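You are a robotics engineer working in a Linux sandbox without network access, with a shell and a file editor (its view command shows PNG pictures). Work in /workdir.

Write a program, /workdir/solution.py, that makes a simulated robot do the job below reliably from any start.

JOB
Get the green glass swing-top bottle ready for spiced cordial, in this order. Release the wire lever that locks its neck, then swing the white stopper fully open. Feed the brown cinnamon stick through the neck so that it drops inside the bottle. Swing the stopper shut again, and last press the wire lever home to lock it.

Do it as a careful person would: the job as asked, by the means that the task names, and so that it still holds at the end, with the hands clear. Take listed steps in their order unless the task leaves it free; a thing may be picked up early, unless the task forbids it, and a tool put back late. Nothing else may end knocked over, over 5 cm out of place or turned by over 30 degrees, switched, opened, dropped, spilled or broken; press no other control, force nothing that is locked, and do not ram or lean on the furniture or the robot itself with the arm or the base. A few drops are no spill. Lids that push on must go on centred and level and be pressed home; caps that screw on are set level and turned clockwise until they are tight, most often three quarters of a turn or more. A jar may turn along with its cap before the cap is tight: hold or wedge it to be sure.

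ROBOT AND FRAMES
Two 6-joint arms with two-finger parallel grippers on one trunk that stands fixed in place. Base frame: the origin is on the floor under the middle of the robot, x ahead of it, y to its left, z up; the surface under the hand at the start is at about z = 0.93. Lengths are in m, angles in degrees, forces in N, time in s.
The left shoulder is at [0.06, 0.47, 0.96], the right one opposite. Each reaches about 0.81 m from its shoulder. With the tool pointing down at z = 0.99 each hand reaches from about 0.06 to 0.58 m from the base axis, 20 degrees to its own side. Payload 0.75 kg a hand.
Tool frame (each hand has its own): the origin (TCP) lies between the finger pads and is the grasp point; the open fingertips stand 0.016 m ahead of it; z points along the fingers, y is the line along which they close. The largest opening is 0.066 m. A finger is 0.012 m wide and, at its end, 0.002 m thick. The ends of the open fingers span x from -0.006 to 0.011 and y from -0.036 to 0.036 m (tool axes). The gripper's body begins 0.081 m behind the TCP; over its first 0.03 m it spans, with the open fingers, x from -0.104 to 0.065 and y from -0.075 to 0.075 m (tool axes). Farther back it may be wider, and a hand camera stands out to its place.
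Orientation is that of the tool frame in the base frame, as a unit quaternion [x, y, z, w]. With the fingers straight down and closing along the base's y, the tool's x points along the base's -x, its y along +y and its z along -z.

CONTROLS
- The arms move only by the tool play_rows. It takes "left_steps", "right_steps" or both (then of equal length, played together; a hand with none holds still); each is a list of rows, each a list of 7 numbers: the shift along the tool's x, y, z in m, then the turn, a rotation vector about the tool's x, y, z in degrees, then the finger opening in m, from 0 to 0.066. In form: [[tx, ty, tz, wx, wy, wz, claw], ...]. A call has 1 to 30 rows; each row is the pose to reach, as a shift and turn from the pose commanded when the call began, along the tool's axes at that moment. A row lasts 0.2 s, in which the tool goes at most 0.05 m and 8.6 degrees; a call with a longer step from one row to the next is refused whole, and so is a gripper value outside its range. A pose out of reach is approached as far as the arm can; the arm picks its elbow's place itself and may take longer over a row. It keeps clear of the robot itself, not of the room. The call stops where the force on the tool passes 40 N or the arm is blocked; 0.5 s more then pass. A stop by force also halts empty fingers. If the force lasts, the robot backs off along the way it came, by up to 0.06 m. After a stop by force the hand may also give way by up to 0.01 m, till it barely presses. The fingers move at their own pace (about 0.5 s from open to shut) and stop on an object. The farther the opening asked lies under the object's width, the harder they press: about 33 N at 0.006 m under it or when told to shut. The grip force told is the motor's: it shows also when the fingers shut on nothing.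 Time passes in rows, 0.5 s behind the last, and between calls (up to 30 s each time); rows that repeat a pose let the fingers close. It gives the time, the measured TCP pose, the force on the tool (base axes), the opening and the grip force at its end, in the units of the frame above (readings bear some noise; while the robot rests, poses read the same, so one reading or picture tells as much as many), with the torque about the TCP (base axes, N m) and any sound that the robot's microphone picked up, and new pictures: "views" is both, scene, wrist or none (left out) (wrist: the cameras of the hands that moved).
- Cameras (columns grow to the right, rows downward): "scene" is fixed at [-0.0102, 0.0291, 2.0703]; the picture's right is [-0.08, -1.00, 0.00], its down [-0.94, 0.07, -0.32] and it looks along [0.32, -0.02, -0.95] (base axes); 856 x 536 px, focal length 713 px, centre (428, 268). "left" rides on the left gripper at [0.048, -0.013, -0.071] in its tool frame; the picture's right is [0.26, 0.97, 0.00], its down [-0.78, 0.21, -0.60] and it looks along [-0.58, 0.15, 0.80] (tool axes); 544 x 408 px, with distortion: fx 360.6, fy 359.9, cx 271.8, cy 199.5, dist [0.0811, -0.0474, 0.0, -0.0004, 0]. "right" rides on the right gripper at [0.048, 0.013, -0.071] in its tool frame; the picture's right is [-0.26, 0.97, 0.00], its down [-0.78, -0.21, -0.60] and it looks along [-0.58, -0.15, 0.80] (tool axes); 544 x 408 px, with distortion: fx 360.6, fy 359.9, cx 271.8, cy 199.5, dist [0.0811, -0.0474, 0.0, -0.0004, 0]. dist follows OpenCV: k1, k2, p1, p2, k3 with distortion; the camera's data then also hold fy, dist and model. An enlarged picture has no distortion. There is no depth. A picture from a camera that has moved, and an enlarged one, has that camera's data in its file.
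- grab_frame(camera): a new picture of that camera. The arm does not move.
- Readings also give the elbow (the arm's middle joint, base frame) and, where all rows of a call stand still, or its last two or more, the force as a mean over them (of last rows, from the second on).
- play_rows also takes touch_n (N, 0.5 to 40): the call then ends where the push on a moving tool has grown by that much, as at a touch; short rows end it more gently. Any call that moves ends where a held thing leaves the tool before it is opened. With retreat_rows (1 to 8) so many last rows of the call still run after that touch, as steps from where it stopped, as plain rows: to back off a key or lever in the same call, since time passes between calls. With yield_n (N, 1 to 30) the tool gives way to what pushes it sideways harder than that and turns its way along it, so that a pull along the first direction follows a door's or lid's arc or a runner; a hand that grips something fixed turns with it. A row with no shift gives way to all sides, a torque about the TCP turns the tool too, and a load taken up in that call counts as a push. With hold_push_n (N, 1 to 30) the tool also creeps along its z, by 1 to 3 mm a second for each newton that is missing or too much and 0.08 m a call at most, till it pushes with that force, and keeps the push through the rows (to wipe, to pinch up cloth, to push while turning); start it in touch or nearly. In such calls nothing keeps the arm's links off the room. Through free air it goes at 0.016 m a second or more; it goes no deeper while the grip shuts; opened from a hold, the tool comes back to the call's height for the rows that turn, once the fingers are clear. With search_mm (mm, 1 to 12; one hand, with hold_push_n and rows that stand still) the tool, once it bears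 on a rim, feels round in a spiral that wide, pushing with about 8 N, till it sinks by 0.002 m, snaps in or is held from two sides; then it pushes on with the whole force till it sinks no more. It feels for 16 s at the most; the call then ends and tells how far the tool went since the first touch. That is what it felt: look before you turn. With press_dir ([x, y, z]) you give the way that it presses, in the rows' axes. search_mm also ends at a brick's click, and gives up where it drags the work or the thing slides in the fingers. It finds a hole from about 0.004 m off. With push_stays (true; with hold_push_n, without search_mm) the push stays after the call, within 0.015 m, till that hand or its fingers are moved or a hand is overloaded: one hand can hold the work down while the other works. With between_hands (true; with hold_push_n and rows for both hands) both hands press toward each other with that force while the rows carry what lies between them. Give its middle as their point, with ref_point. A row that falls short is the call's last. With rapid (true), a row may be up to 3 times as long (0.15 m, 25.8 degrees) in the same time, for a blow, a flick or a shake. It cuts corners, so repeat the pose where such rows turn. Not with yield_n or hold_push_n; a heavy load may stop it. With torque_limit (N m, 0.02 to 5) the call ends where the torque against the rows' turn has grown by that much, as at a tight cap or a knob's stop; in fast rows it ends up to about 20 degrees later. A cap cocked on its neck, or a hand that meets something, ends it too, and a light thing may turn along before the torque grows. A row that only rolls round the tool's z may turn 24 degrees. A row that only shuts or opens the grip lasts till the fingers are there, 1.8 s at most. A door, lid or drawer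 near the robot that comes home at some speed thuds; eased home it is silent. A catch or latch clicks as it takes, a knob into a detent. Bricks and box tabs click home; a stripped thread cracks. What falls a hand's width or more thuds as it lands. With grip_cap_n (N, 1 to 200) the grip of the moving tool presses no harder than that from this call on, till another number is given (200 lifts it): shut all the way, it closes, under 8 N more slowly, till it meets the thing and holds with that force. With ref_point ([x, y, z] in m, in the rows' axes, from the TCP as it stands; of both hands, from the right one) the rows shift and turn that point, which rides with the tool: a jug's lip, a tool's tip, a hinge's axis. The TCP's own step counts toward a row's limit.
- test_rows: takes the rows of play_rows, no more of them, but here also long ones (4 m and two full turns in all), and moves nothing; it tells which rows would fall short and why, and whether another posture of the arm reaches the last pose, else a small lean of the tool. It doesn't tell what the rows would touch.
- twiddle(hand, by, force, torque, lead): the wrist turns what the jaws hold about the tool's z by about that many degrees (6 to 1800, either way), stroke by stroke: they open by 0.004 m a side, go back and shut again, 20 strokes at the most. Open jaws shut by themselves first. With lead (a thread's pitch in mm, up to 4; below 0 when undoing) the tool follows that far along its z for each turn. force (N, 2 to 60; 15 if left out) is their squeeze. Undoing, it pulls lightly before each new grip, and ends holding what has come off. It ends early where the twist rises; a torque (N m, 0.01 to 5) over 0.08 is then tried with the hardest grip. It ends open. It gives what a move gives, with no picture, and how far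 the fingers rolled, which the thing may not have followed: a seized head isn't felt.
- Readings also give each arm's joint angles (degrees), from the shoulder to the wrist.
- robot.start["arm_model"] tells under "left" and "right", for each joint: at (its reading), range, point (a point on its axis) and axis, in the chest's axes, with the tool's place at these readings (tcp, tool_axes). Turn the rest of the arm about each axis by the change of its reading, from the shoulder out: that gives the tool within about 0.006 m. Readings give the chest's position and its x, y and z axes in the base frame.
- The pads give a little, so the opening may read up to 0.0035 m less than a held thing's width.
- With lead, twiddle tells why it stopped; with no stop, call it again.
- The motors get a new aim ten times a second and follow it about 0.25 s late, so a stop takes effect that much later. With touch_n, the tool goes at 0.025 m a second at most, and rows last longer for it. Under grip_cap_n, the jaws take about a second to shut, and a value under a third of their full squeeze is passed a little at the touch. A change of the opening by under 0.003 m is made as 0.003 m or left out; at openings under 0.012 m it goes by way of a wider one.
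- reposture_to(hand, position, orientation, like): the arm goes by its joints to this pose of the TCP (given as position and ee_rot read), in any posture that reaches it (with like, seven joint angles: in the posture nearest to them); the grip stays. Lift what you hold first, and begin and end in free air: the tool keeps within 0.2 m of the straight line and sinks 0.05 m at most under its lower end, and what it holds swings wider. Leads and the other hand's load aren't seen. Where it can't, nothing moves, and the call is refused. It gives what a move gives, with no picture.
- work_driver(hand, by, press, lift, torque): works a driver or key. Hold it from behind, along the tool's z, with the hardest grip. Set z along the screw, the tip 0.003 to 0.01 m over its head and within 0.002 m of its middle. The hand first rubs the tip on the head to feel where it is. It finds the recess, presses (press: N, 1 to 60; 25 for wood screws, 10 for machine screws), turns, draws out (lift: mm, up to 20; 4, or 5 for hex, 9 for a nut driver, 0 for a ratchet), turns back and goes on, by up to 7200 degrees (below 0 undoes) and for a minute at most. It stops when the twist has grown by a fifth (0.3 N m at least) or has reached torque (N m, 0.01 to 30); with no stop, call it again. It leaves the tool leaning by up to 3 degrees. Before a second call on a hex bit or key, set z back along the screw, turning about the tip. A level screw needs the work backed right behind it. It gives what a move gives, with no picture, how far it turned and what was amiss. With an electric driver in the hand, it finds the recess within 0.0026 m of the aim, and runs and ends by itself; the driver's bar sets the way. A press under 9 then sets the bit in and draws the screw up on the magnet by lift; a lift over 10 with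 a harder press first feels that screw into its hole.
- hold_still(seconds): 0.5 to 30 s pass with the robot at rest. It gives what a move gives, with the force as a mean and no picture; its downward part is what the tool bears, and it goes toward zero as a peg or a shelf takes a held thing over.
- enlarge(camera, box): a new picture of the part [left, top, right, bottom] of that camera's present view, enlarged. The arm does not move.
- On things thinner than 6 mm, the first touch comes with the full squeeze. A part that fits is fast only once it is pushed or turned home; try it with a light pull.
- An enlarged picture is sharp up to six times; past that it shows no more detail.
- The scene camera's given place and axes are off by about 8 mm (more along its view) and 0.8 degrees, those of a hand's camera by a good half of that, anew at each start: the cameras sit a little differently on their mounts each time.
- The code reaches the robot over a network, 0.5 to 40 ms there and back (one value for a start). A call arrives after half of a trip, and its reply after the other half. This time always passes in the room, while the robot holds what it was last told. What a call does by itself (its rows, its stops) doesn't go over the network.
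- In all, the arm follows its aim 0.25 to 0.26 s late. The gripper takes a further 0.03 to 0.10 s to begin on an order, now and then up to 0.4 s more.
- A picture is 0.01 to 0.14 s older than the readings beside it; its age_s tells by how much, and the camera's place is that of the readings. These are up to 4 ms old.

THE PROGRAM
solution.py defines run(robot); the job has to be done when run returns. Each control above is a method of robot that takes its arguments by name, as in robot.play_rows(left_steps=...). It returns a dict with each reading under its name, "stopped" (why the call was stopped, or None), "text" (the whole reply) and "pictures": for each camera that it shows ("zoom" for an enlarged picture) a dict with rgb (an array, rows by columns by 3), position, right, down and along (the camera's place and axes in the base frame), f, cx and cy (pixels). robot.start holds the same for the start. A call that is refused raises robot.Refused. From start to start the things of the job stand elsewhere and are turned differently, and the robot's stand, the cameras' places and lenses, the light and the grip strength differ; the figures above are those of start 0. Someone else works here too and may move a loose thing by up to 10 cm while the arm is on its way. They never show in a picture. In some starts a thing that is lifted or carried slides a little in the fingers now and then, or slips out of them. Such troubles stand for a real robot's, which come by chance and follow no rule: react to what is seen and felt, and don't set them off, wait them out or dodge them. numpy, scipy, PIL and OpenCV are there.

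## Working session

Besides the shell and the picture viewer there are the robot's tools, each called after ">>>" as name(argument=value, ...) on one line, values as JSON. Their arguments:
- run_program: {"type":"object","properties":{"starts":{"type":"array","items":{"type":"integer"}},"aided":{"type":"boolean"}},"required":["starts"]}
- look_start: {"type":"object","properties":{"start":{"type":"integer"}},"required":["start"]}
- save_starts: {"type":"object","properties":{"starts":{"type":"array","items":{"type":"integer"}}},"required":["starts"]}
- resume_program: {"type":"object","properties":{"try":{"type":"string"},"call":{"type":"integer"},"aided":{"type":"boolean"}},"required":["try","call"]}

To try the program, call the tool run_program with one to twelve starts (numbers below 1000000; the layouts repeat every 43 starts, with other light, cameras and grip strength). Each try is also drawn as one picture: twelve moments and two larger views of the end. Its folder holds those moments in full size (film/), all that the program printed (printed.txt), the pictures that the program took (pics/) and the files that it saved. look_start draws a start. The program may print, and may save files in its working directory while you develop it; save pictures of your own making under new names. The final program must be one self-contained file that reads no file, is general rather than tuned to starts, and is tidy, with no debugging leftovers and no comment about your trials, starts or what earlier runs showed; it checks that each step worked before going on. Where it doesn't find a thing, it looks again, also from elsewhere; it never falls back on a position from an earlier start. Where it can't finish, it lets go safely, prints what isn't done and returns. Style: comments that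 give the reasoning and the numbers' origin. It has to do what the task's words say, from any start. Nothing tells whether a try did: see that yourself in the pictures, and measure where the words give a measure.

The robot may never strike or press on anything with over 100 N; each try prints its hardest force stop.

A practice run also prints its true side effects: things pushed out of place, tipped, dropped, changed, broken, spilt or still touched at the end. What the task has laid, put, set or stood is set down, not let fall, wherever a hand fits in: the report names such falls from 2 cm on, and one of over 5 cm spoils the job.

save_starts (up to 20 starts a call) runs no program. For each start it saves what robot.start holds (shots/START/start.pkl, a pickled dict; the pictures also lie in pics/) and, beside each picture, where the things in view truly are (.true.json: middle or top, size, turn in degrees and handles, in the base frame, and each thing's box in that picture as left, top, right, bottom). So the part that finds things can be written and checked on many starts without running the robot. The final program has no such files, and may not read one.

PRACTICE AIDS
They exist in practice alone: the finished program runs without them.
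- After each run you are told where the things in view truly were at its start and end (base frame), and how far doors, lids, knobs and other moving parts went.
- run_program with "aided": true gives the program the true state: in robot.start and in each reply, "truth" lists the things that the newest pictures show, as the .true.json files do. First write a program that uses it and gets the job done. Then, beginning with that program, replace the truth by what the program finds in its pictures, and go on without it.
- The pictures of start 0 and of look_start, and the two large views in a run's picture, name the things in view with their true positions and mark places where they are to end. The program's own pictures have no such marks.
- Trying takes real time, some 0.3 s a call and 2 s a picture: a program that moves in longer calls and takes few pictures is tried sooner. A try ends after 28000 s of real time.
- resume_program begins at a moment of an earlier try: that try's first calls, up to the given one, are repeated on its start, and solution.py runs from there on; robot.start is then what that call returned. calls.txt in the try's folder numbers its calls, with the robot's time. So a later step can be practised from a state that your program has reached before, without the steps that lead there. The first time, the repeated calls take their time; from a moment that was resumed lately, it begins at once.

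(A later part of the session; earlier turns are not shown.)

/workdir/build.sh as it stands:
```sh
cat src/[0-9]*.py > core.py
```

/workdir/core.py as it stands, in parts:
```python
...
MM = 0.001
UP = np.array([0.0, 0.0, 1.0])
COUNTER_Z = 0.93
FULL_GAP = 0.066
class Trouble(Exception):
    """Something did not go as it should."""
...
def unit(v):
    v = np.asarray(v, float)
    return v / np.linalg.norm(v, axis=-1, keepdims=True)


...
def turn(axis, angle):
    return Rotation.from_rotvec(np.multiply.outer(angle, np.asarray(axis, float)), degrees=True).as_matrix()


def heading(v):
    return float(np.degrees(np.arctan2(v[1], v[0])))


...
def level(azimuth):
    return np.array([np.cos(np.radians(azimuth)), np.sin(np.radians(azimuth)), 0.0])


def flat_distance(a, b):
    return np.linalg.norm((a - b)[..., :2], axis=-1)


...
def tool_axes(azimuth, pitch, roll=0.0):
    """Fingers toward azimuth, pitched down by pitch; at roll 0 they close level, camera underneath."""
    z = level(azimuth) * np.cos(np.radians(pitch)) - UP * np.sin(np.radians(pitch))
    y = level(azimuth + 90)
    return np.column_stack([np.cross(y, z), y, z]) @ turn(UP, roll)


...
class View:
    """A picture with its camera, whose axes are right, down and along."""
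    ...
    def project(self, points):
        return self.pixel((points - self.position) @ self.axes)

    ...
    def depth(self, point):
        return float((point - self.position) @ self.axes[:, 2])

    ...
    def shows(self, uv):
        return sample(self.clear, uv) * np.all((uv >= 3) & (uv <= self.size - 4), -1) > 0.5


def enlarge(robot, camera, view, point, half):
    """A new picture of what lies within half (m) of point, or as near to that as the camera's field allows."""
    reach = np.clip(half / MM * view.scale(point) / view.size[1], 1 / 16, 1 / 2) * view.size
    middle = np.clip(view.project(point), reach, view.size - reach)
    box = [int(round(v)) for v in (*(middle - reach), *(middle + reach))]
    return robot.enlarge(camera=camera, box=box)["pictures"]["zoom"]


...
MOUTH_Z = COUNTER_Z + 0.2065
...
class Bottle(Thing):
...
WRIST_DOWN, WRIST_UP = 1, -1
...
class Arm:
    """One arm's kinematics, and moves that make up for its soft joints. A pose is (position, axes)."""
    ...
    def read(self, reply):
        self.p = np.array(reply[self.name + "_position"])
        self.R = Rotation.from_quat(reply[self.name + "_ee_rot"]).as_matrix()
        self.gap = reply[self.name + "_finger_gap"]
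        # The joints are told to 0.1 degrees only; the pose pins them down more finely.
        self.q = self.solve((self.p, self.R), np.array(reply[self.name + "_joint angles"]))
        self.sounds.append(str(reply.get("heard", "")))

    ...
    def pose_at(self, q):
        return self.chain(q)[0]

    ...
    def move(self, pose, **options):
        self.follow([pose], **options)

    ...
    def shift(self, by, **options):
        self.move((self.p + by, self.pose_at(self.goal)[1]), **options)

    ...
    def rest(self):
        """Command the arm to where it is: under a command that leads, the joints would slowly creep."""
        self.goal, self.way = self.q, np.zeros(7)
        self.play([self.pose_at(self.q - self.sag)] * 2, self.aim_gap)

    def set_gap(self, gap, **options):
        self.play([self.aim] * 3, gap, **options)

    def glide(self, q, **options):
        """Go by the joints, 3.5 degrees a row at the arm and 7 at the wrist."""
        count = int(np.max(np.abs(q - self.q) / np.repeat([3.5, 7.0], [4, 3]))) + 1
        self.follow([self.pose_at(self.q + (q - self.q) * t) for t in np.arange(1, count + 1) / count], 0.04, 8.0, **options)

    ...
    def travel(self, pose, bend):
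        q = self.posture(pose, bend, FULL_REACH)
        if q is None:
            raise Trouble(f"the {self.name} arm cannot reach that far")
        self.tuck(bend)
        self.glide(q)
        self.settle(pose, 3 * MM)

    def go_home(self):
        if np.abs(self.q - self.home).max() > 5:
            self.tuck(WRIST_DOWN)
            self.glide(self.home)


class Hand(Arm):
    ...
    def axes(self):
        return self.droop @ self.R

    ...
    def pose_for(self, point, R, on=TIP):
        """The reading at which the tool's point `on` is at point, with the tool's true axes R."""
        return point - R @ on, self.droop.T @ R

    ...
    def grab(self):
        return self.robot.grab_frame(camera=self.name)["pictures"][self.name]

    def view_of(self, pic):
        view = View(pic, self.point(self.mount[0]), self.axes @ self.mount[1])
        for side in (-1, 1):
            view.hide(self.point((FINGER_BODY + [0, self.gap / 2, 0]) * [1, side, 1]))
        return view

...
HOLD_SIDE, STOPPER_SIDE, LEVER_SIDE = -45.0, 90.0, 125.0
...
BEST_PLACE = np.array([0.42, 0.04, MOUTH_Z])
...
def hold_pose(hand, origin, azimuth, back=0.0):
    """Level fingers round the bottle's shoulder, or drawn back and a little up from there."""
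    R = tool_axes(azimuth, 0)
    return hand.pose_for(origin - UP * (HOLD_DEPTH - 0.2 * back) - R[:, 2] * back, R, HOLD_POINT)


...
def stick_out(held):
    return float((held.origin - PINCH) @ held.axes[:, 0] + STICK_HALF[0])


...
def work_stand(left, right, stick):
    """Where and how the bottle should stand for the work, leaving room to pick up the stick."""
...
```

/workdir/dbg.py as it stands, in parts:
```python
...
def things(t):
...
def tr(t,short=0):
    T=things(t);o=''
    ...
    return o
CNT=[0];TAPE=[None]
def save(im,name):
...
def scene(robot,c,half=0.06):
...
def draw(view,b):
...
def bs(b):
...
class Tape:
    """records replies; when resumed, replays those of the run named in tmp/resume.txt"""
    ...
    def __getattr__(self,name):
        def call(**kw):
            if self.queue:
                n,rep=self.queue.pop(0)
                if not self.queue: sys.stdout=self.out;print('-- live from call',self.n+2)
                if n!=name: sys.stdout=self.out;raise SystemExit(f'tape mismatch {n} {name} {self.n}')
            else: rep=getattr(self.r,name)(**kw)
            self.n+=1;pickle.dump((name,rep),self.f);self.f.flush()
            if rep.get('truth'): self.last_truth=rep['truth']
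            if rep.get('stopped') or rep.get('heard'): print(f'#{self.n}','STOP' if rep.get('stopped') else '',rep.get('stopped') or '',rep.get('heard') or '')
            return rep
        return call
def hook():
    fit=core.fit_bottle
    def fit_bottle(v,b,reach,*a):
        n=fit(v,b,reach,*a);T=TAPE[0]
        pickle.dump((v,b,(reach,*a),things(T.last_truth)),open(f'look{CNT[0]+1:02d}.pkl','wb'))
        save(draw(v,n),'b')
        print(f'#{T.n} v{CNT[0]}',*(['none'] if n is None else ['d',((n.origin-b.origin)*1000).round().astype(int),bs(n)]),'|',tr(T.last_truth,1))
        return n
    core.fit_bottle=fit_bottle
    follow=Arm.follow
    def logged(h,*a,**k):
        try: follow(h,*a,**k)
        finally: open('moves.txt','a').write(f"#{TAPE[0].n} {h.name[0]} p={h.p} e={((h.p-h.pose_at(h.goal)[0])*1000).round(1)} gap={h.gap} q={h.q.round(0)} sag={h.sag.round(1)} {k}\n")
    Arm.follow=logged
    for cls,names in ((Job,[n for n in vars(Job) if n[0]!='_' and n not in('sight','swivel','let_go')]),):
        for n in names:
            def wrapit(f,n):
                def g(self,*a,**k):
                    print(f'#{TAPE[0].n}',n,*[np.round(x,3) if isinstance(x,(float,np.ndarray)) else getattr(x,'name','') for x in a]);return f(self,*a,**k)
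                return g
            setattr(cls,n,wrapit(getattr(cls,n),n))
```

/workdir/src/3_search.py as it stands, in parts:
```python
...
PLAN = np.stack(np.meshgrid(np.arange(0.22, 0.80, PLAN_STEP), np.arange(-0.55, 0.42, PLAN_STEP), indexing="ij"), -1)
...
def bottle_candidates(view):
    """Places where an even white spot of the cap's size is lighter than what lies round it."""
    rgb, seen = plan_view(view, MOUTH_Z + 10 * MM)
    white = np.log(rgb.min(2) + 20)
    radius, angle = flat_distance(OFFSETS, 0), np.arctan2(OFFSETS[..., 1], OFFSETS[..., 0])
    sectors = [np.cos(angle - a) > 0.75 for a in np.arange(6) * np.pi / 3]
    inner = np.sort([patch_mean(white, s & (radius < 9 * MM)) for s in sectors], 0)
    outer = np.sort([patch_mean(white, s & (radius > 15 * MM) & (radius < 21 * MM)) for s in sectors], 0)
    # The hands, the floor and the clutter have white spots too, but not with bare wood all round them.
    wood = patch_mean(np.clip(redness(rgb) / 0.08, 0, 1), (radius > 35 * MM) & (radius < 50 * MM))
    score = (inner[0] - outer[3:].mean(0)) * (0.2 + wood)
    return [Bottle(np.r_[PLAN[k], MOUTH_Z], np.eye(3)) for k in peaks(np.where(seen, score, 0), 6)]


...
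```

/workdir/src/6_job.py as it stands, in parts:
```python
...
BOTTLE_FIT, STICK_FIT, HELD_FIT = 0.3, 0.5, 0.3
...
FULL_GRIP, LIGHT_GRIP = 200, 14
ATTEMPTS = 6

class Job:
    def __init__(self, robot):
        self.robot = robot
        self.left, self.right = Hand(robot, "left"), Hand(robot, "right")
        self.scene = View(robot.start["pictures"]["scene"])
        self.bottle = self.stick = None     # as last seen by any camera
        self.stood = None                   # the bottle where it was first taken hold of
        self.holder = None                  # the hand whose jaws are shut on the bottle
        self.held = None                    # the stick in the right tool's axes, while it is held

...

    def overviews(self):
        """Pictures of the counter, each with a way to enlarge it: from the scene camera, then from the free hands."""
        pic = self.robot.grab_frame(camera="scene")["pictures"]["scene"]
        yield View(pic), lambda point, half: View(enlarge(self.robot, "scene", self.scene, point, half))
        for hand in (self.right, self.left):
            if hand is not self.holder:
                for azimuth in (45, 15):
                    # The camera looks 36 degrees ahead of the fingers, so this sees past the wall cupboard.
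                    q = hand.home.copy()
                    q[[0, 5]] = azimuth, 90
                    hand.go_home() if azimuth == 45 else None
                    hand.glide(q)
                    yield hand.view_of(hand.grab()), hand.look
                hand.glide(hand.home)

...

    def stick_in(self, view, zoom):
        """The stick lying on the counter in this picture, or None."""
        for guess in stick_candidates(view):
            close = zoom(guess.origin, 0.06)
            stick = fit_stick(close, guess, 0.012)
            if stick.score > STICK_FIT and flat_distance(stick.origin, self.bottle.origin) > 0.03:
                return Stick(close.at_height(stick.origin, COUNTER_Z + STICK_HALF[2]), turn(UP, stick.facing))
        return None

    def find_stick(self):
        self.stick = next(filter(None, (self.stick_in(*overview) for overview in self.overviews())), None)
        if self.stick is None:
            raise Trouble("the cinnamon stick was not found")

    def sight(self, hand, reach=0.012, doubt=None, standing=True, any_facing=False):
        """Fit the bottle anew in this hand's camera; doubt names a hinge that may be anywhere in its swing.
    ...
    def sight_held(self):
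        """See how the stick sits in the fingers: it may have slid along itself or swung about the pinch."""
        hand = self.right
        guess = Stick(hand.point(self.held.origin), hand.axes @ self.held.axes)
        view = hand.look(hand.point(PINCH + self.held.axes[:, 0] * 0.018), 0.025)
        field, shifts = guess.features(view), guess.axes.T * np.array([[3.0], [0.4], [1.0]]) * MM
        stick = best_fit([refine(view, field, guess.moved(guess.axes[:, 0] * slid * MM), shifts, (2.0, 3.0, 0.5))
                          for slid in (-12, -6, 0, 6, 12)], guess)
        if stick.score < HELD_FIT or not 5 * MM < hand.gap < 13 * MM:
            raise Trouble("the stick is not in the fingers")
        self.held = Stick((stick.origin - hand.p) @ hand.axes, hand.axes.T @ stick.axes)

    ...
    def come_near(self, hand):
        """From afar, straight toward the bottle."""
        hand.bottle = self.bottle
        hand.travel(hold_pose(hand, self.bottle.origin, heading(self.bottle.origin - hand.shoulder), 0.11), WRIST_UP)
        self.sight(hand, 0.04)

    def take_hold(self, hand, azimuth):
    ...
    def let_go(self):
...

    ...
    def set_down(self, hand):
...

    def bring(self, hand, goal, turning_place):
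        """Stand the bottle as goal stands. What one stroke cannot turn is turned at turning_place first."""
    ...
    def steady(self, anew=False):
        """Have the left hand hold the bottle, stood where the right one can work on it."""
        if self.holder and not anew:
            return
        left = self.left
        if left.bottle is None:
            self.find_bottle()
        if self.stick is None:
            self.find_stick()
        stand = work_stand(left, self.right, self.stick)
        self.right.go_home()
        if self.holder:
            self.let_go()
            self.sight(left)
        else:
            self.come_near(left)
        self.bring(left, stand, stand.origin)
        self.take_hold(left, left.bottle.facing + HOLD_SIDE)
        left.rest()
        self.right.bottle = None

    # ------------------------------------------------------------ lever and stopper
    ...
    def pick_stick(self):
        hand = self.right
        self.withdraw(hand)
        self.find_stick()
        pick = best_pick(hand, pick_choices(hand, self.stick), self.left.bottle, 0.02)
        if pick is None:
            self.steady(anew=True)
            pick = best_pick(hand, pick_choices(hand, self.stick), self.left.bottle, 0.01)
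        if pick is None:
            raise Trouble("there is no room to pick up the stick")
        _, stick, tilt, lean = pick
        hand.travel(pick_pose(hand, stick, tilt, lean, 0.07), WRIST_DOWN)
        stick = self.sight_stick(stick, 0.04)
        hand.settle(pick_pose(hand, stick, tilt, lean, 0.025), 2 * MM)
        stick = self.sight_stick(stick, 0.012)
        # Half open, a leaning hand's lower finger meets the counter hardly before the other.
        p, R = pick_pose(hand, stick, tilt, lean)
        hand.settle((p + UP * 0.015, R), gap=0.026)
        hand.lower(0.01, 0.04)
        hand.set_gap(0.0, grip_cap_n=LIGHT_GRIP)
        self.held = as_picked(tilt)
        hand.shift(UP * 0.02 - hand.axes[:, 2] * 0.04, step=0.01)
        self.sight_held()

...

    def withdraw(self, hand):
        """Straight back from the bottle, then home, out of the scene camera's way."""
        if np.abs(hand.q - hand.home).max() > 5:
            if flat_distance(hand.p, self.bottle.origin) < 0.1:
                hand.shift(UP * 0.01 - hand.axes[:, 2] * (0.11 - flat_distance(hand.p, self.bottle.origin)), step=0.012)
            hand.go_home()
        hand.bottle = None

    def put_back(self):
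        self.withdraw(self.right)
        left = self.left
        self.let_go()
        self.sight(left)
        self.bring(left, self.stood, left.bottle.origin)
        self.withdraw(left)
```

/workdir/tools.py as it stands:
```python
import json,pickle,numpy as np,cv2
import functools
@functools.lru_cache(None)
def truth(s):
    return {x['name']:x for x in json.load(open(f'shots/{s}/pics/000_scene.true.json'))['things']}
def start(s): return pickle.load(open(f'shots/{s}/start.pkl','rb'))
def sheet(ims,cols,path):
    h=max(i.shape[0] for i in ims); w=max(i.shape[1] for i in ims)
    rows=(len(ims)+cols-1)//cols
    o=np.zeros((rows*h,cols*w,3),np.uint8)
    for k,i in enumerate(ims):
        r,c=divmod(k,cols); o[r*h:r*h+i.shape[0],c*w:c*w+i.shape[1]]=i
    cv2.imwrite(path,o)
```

```bash
cd /workdir; python3 - <<'E'
s=open('src/6_job.py').read()
a=s.index('    def overviews(self):');b=s.index('    def stick_in(')
s=s[:a]+'''    def scene_overview(self):
        """A picture of the counter, and a way to enlarge parts of it."""
        return (View(self.robot.grab_frame(camera="scene")["pictures"]["scene"]),
                lambda point, half: View(enlarge(self.robot, "scene", self.scene, point, half)))

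    def overviews(self, bend):
        """The scene camera's overview; then, as the wall cupboard may hide things from it, those of the free hands.

        They look out from their home postures, which pass above the bottle, with the wrist at that bend."""
        yield self.scene_overview()
        for hand in (self.right, self.left):
            if hand is not self.holder:
                self.withdraw(hand)
                for waist in (45, 15):
                    hand.glide(np.r_[waist, hand.home[1:5], bend, hand.home[6]])
                    yield hand.view_of(hand.grab()), hand.look
                hand.glide(hand.home)

    def find_bottle(self):
        angles = self.bottle.angles if self.bottle else (0.0, 0.0)
        # Open, the bottle shows no white cap; then, or if no white spot is it, the counter is searched patch by patch.
        patches = sorted((np.array([x, y, MOUTH_Z]) for x in (0.38, 0.52, 0.66) for y in (-0.12, 0.02, 0.16)),
                         key=lambda place: flat_distance(place, self.bottle.origin if self.bottle else BEST_PLACE))
        for view, zoom in self.overviews(80):
            spots = bottle_candidates(view) if angles[1] < 30 else []
            for place, reaches in [(spot, [0.025]) for spot in spots] + [(patch, [0.1, 0.025]) for patch in patches]:
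                if not view.shows(view.project(place[None]))[0]:
                    continue
                for reach in reaches:
                    bottle = fit_bottle(zoom(place, 0.035 + reach), Bottle(place, np.eye(3), angles), reach, 1.5, (1.0, 1.0), True)
                    place = bottle.origin
                if bottle.score > BOTTLE_FIT:
                    self.bottle = Bottle(np.r_[place[:2], MOUTH_Z], turn(UP, bottle.facing), angles)
                    return
        raise Trouble("the bottle was not found")

'''+s[b:]
s=s.replace("for overview in self.overviews())","for overview in self.overviews(105))")
s=s.replace('''        left = self.left
        if left.bottle is None:
            self.find_bottle()
        if self.stick is None:
            self.find_stick()
        stand = work_stand(left, self.right, self.stick)
        self.right.go_home()
        if self.holder:
            self.let_go()
            self.sight(left)
        else:
            self.come_near(left)
        self.bring(left, stand, stand.origin)
        self.take_hold(left, left.bottle.facing + HOLD_SIDE)
        left.rest()
        self.right.bottle = None
''','''        left = self.left
        if self.stick is None:
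            self.find_stick()
        stand = work_stand(left, self.right, self.stick)
        self.come_near(left)
        self.bring(left, stand, stand.origin)
        self.take_hold(left, left.bottle.facing + HOLD_SIDE)
        left.rest()
''')
s=s.replace('''        """From afar, straight toward the bottle."""
        hand.bottle = self.bottle
        hand.travel(hold_pose(hand, self.bottle.origin, heading(self.bottle.origin - hand.shoulder), 0.11), WRIST_UP)
        self.sight(hand, 0.04)
''','''        """Have this hand open before the bottle, with a fresh sight of it, and the right one out of its way."""
        if self.holder is hand:
            self.withdraw(self.right)
            self.let_go()
            return self.sight(hand)
        self.withdraw(self.right)
        self.find_bottle()
        self.withdraw(self.right)
        hand.bottle = self.bottle
        hand.travel(hold_pose(hand, self.bottle.origin, heading(self.bottle.origin - hand.shoulder), 0.11), WRIST_UP)
        self.sight(hand, 0.04, any_facing=True)
''')
s=s.replace("if stick.score > STICK_FIT and flat_distance(stick.origin, self.bottle.origin) > 0.03:","if stick.score > STICK_FIT and not (self.bottle and flat_distance(stick.origin, self.bottle.origin) < 0.03):")
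s=s.replace("hand.shift(UP * 0.02 - hand.axes[:, 2] * 0.04, step=0.01)\n        self.sight_held()","hand.shift(UP * 0.02 - hand.axes[:, 2] * 0.04 + unit(hand.shoulder - hand.p) * 0.02, step=0.01)\n        self.sight_held()")
s=s.replace("        self.held = None                    #","        self.lifted = False                 # whether it has the bottle off the counter\n        self.held = None                    #")
a=s.index('    def withdraw(')
s=s[:a]+'''    def withdraw(self, hand):
        """Straight back from the bottle, then home, out of the scene camera's way."""
        near = 0.11 - flat_distance(hand.p, self.bottle.origin) if self.bottle else 0.0
        if near > 0:
            hand.shift(UP * 0.01 - hand.axes[:, 2] * near, step=0.012)
        if hand.aim_gap < FULL_GAP and not (self.held and hand is self.right):
            hand.set_gap(FULL_GAP)
        hand.go_home()
        hand.bottle = None

    def put_back(self):
        left = self.left
        self.come_near(left)
        self.bring(left, self.stood, BEST_PLACE)
        self.withdraw(left)

    def clear_right(self):
        hand = self.right
        if not STICK_GAP[0] < hand.gap < STICK_GAP[1]:
            self.held = None
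        if self.held is None and hand.gap < 0.03:
            hand.set_gap(0.032)
        if hand.p[2] < COUNTER_Z + 0.05:
            hand.shift(UP * 0.02 - hand.axes[:, 2] * 0.04)
        self.withdraw(hand)

    def clear_left(self):
        try:
            if self.lifted:
                self.set_down(self.left)
        finally:
            self.lifted = False
            self.let_go()
            self.withdraw(self.left)


def attempt(robot, action):
    """Do it; gives what went wrong, or None."""
    try:
        action()
    except (Trouble, robot.Refused) as trouble:
        return str(trouble)
    return None


def run(robot):
    job = Job(robot)
    steps = [("release the wire lever", job.release_lever), ("swing the stopper open", job.open_stopper),
             ("drop the cinnamon stick into the bottle", job.feed_stick), ("swing the stopper shut", job.shut_stopper),
             ("press the wire lever home", job.lock_lever), ("put the bottle back", job.put_back)]
    for number, (name, step) in enumerate(steps):
        for failures in range(ATTEMPTS):
            trouble = attempt(robot, step)
            if trouble is None:
                break
            print(f"Could not {name}: {trouble}.")
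            attempt(robot, job.clear_right)
            if job.lifted or job.holder is None or failures % 2:
                attempt(robot, job.clear_left)
        else:
            print("Not done: " + "; ".join(name for name, _ in steps[number:]) + ".")
            return
    print("Done.")
'''
s=s.replace("not 5 * MM < hand.gap < 13 * MM","not STICK_GAP[0] < hand.gap < STICK_GAP[1]").replace("ATTEMPTS = 6","STICK_GAP = 5 * MM, 13 * MM\nATTEMPTS = 6")
open('src/6_job.py','w').write(s)
s=open('src/3_search.py').read()
s=s.replace("[Bottle(np.r_[PLAN[k], MOUTH_Z], np.eye(3)) for k","[np.r_[PLAN[k], MOUTH_Z] for k")
open('src/3_search.py','w').write(s)
s=open('dbg.py').read()
a=s.index('def hook():')
s=s[:a]+'''def log(*a):
    open('log.txt','a').write(' '.join(str(x) for x in (f'#{TAPE[0].n}',*a))+'\\n')
def note(view,n,guess,extra=()):
    T=TAPE[0];t=things(T.last_truth)
    pickle.dump((view,guess,extra,t,n),open(f'look{CNT[0]+1:02d}.pkl','wb'))
    save(cv2.resize(draw(view,n),(544,408 if view.size[0]==544 else 340)),'b' if n.hinges else 's')
    log(f'v{CNT[0]}','d',((n.origin-guess.origin)*1000).round().astype(int),bs(n),'|',tr(T.last_truth,1) if n.hinges else tr({'things':[t['cinnamon stick']]}) if 'cinnamon stick' in t else '')
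def hook():
    best=core.best_fit;last={};depth=[0]
    def wrap_fit(name):
        f=getattr(core,name)
        def g(v,b,*a,**k):
            depth[0]+=1
            try: n=f(v,b,*a,**k)
            finally: depth[0]-=1
            if last.get('group') is None: note(v,n,b,(a,k))
            else: last['group'].append((n,v,b,(a,k)))
            return n
        setattr(core,name,g)
    wrap_fit('fit_bottle');wrap_fit('fit_stick')
    def grouped(name,with_refine=False):
        f=getattr(Job,name)
        def g(self,*a,**k):
            last['group']=G=[];r0=core.refine
            if with_refine:
                def r(v,field,first,*b):
                    n=r0(v,field,first,*b);G.append((n,v,first,b));return n
                core.refine=r
            try: return f(self,*a,**k)
            finally:
                core.refine=r0;last['group']=None
                if G:
                    n,v,b,e=max(G,key=lambda x:x[0].score);note(v,n,b,e)
                if with_refine and self.held: log('   held',(self.held.origin*1000).round(1),self.held.axes[:,0].round(3),'out',round(stick_out(self.held)*1000,1),'gap',self.right.gap)
        setattr(Job,name,g)
    grouped('sight');grouped('sight_held',True)
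    follow=Arm.follow
    def logged(h,*a,**k):
        try: follow(h,*a,**k)
        finally: open('moves.txt','a').write(f"#{TAPE[0].n} {h.name[0]} p={h.p} e={((h.p-h.pose_at(h.goal)[0])*1000).round(1)} gap={h.gap} q={h.q.round(0)} sag={h.sag.round(1)} {k}\\n")
    Arm.follow=logged
    for n in [n for n in vars(Job) if n[0]!='_' and n not in('sight','let_go','sight_held','sight_stick','overviews','scene_overview','stick_in','approach','withdraw','steady','set_down')]:
        def wrapit(f,n):
            def g(self,*a,**k):
                log(n,*[np.round(x,3) if isinstance(x,(float,np.ndarray)) else getattr(x,'name','') for x in a])
                try: return f(self,*a,**k)
                except Trouble as e: log('TROUBLE',n,e);raise
            return g
        setattr(Job,n,wrapit(getattr(Job,n),n))
'''
s=s.replace("print(f'#{self.n}','STOP' if rep.get('stopped') else '',rep.get('stopped') or '',rep.get('heard') or '')","log('STOP' if rep.get('stopped') else 'heard',rep.get('stopped') or '',rep.get('heard') or '')")
open('dbg.py','w').write(s)
E
sh build.sh
cat > solution.py <<'E'
import sys
sys.path.insert(0,'/workdir')
from dbg import *
def run(robot):
    robot=Tape(robot);hook()
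    feed=Job.feed_stick
    def feed_and_look(J):
        feed(J)
        R=J.right;b=R.bottle
        scene(robot,b.origin-UP*0.1,0.08)
        A=tool_axes(heading(R.R[:,2])-20,55)
        R.move(R.pose_for(b.origin-UP*0.04-level(heading(R.R[:,2]))*0.12,A));save(R.grab()['rgb'][:,:,::-1],'inside')
        A=tool_axes(heading(R.R[:,2]),75)
        R.move(R.pose_for(b.origin-UP*0.12-level(heading(R.R[:,2]))*0.13,A));save(R.grab()['rgb'][:,:,::-1],'inside')
        J.withdraw(R);scene(robot,b.origin-UP*0.15,0.07)
    Job.feed_stick=feed_and_look
    core.run(robot)
E
```

```text
(no output)
```

>>> run_program(starts=[0], aided=true)

```text
start 0: the program ran to its end; ended at 362 s after 235 calls; force stops 0; side effects: cinnamon is still touched; picture: runs/018_start0/film.png
truly, at the start (base frame, m): apple bottle wire lever middle [0.337, -0.028, 1.107], turned to -0.0 degrees (shut 0.0, open 60.0); apple bottle stopper middle [0.354, -0.032, 1.142], turned to -0.0 degrees (shut 0.0, open 130.0); cinnamon stick middle [0.425, -0.225, 0.934], turned 40.0 degrees; apple bottle middle [0.353, -0.032, 1.032], turned -103.0 degrees; coffee mill crank middle [0.66, -0.506, 1.119], turned to -0.0 degrees (shut 0.0, open 360.0); pistachio middle [0.603, 0.485, 0.942], turned -120.0 degrees; pistachio middle [0.603, 0.509, 0.942], turned -100.0 degrees; pistachio middle [0.613, 0.497, 0.941], turned -86.0 degrees; pistachio middle [0.619, 0.474, 0.942], turned -68.0 degrees; pistachio middle [0.617, 0.527, 0.942], turned 174.0 degrees; pistachio middle [0.626, 0.484, 0.941], turned -33.0 degrees; grey bowl middle [0.635, 0.497, 0.962], turned 0.0 degrees; pistachio middle [0.624, 0.516, 0.941], turned -148.0 degrees; pistachio middle [0.634, 0.469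, 0.942], turned 30.0 degrees; pistachio middle [0.636, 0.497, 0.941], turned 92.0 degrees; pistachio middle [0.635, 0.531, 0.943], turned 116.0 degrees
truly, at the end (base frame, m): apple bottle wire lever middle [0.339, -0.034, 1.107], turned to -0.0 degrees (shut 0.0, open 60.0); apple bottle stopper middle [0.356, -0.038, 1.142], turned to -0.0 degrees (shut 0.0, open 130.0); cinnamon stick middle [0.075, 0.054, 0.837], turned 170.0 degrees; apple bottle middle [0.355, -0.038, 1.032], turned -102.0 degrees; coffee mill crank middle [0.66, -0.506, 1.119], turned to -0.0 degrees (shut 0.0, open 360.0); pistachio middle [0.603, 0.485, 0.942], turned -120.0 degrees; pistachio middle [0.603, 0.509, 0.942], turned -100.0 degrees; pistachio middle [0.613, 0.497, 0.941], turned -86.0 degrees; pistachio middle [0.619, 0.474, 0.942], turned -68.0 degrees; pistachio middle [0.617, 0.527, 0.942], turned 174.0 degrees; pistachio middle [0.626, 0.484, 0.941], turned -33.0 degrees; grey bowl middle [0.635, 0.497, 0.962], turned 0.0 degrees; pistachio middle [0.624, 0.516, 0.941], turned -148.0 degrees; pistachio middle [0.634, 0.469, 0.942], turned 30.0 degrees; pistachio middle [0.636, 0.497, 0.941], turned 92.0 degrees; grounds cup middle [0.636, -0.45, 0.967], turned -90.0 degrees
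truly, parts that move: apple bottle wire lever turns from 0 (shut) to 60 (open) degrees: -0 at the start, -0 to 60 on the way, -0 at the end; apple bottle stopper turns from 0 (shut) to 130 (open) degrees: -0 at the start, -0 to 130 on the way, -0 at the end; coffee mill crank turns from 0 (shut) to 360 (open) degrees: -0 at the start, -0 to -0 on the way, -0 at the end; baking cabinet top drawer slides from 0 (shut) to 400 (open) mm: 0 at the start, 0 to 0 on the way, 0 at the end; drawer unit top drawer slides from 0 (shut) to 400 (open) mm: 0 at the start, 0 to 0 on the way, 0 at the end; mug wall cupboard flap turns from 0 (shut) to 85 (open) degrees: 0 at the start, 0 to 0 on the way, 0 at the end
scene  L60 S130 [ 428   48 1033] y-26 t0 [ 75  54 837] y80 t0
scene  L59 S130 [ 428   48 1033] y-26 t0 [ 75  54 837] y80 t0
Done.
```

```bash
cd /workdir; wc -l src/*.py dbg.py; cat solution.py
```

```text
  225 src/1_base.py
  271 src/2_bottle.py
   58 src/3_search.py
  247 src/4_arm.py
  161 src/5_poses.py
  410 src/6_job.py
  118 dbg.py
 1490 total
import sys
sys.path.insert(0,'/workdir')
from dbg import *
def run(robot):
    robot=Tape(robot);hook()
    feed=Job.feed_stick
    def feed_and_look(J):
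        feed(J)
        R=J.right;b=R.bottle
        scene(robot,b.origin-UP*0.1,0.08)
        A=tool_axes(heading(R.R[:,2])-20,55)
        R.move(R.pose_for(b.origin-UP*0.04-level(heading(R.R[:,2]))*0.12,A));save(R.grab()['rgb'][:,:,::-1],'inside')
        A=tool_axes(heading(R.R[:,2]),75)
        R.move(R.pose_for(b.origin-UP*0.12-level(heading(R.R[:,2]))*0.13,A));save(R.grab()['rgb'][:,:,::-1],'inside')
        J.withdraw(R);scene(robot,b.origin-UP*0.15,0.07)
    Job.feed_stick=feed_and_look
    core.run(robot)
```

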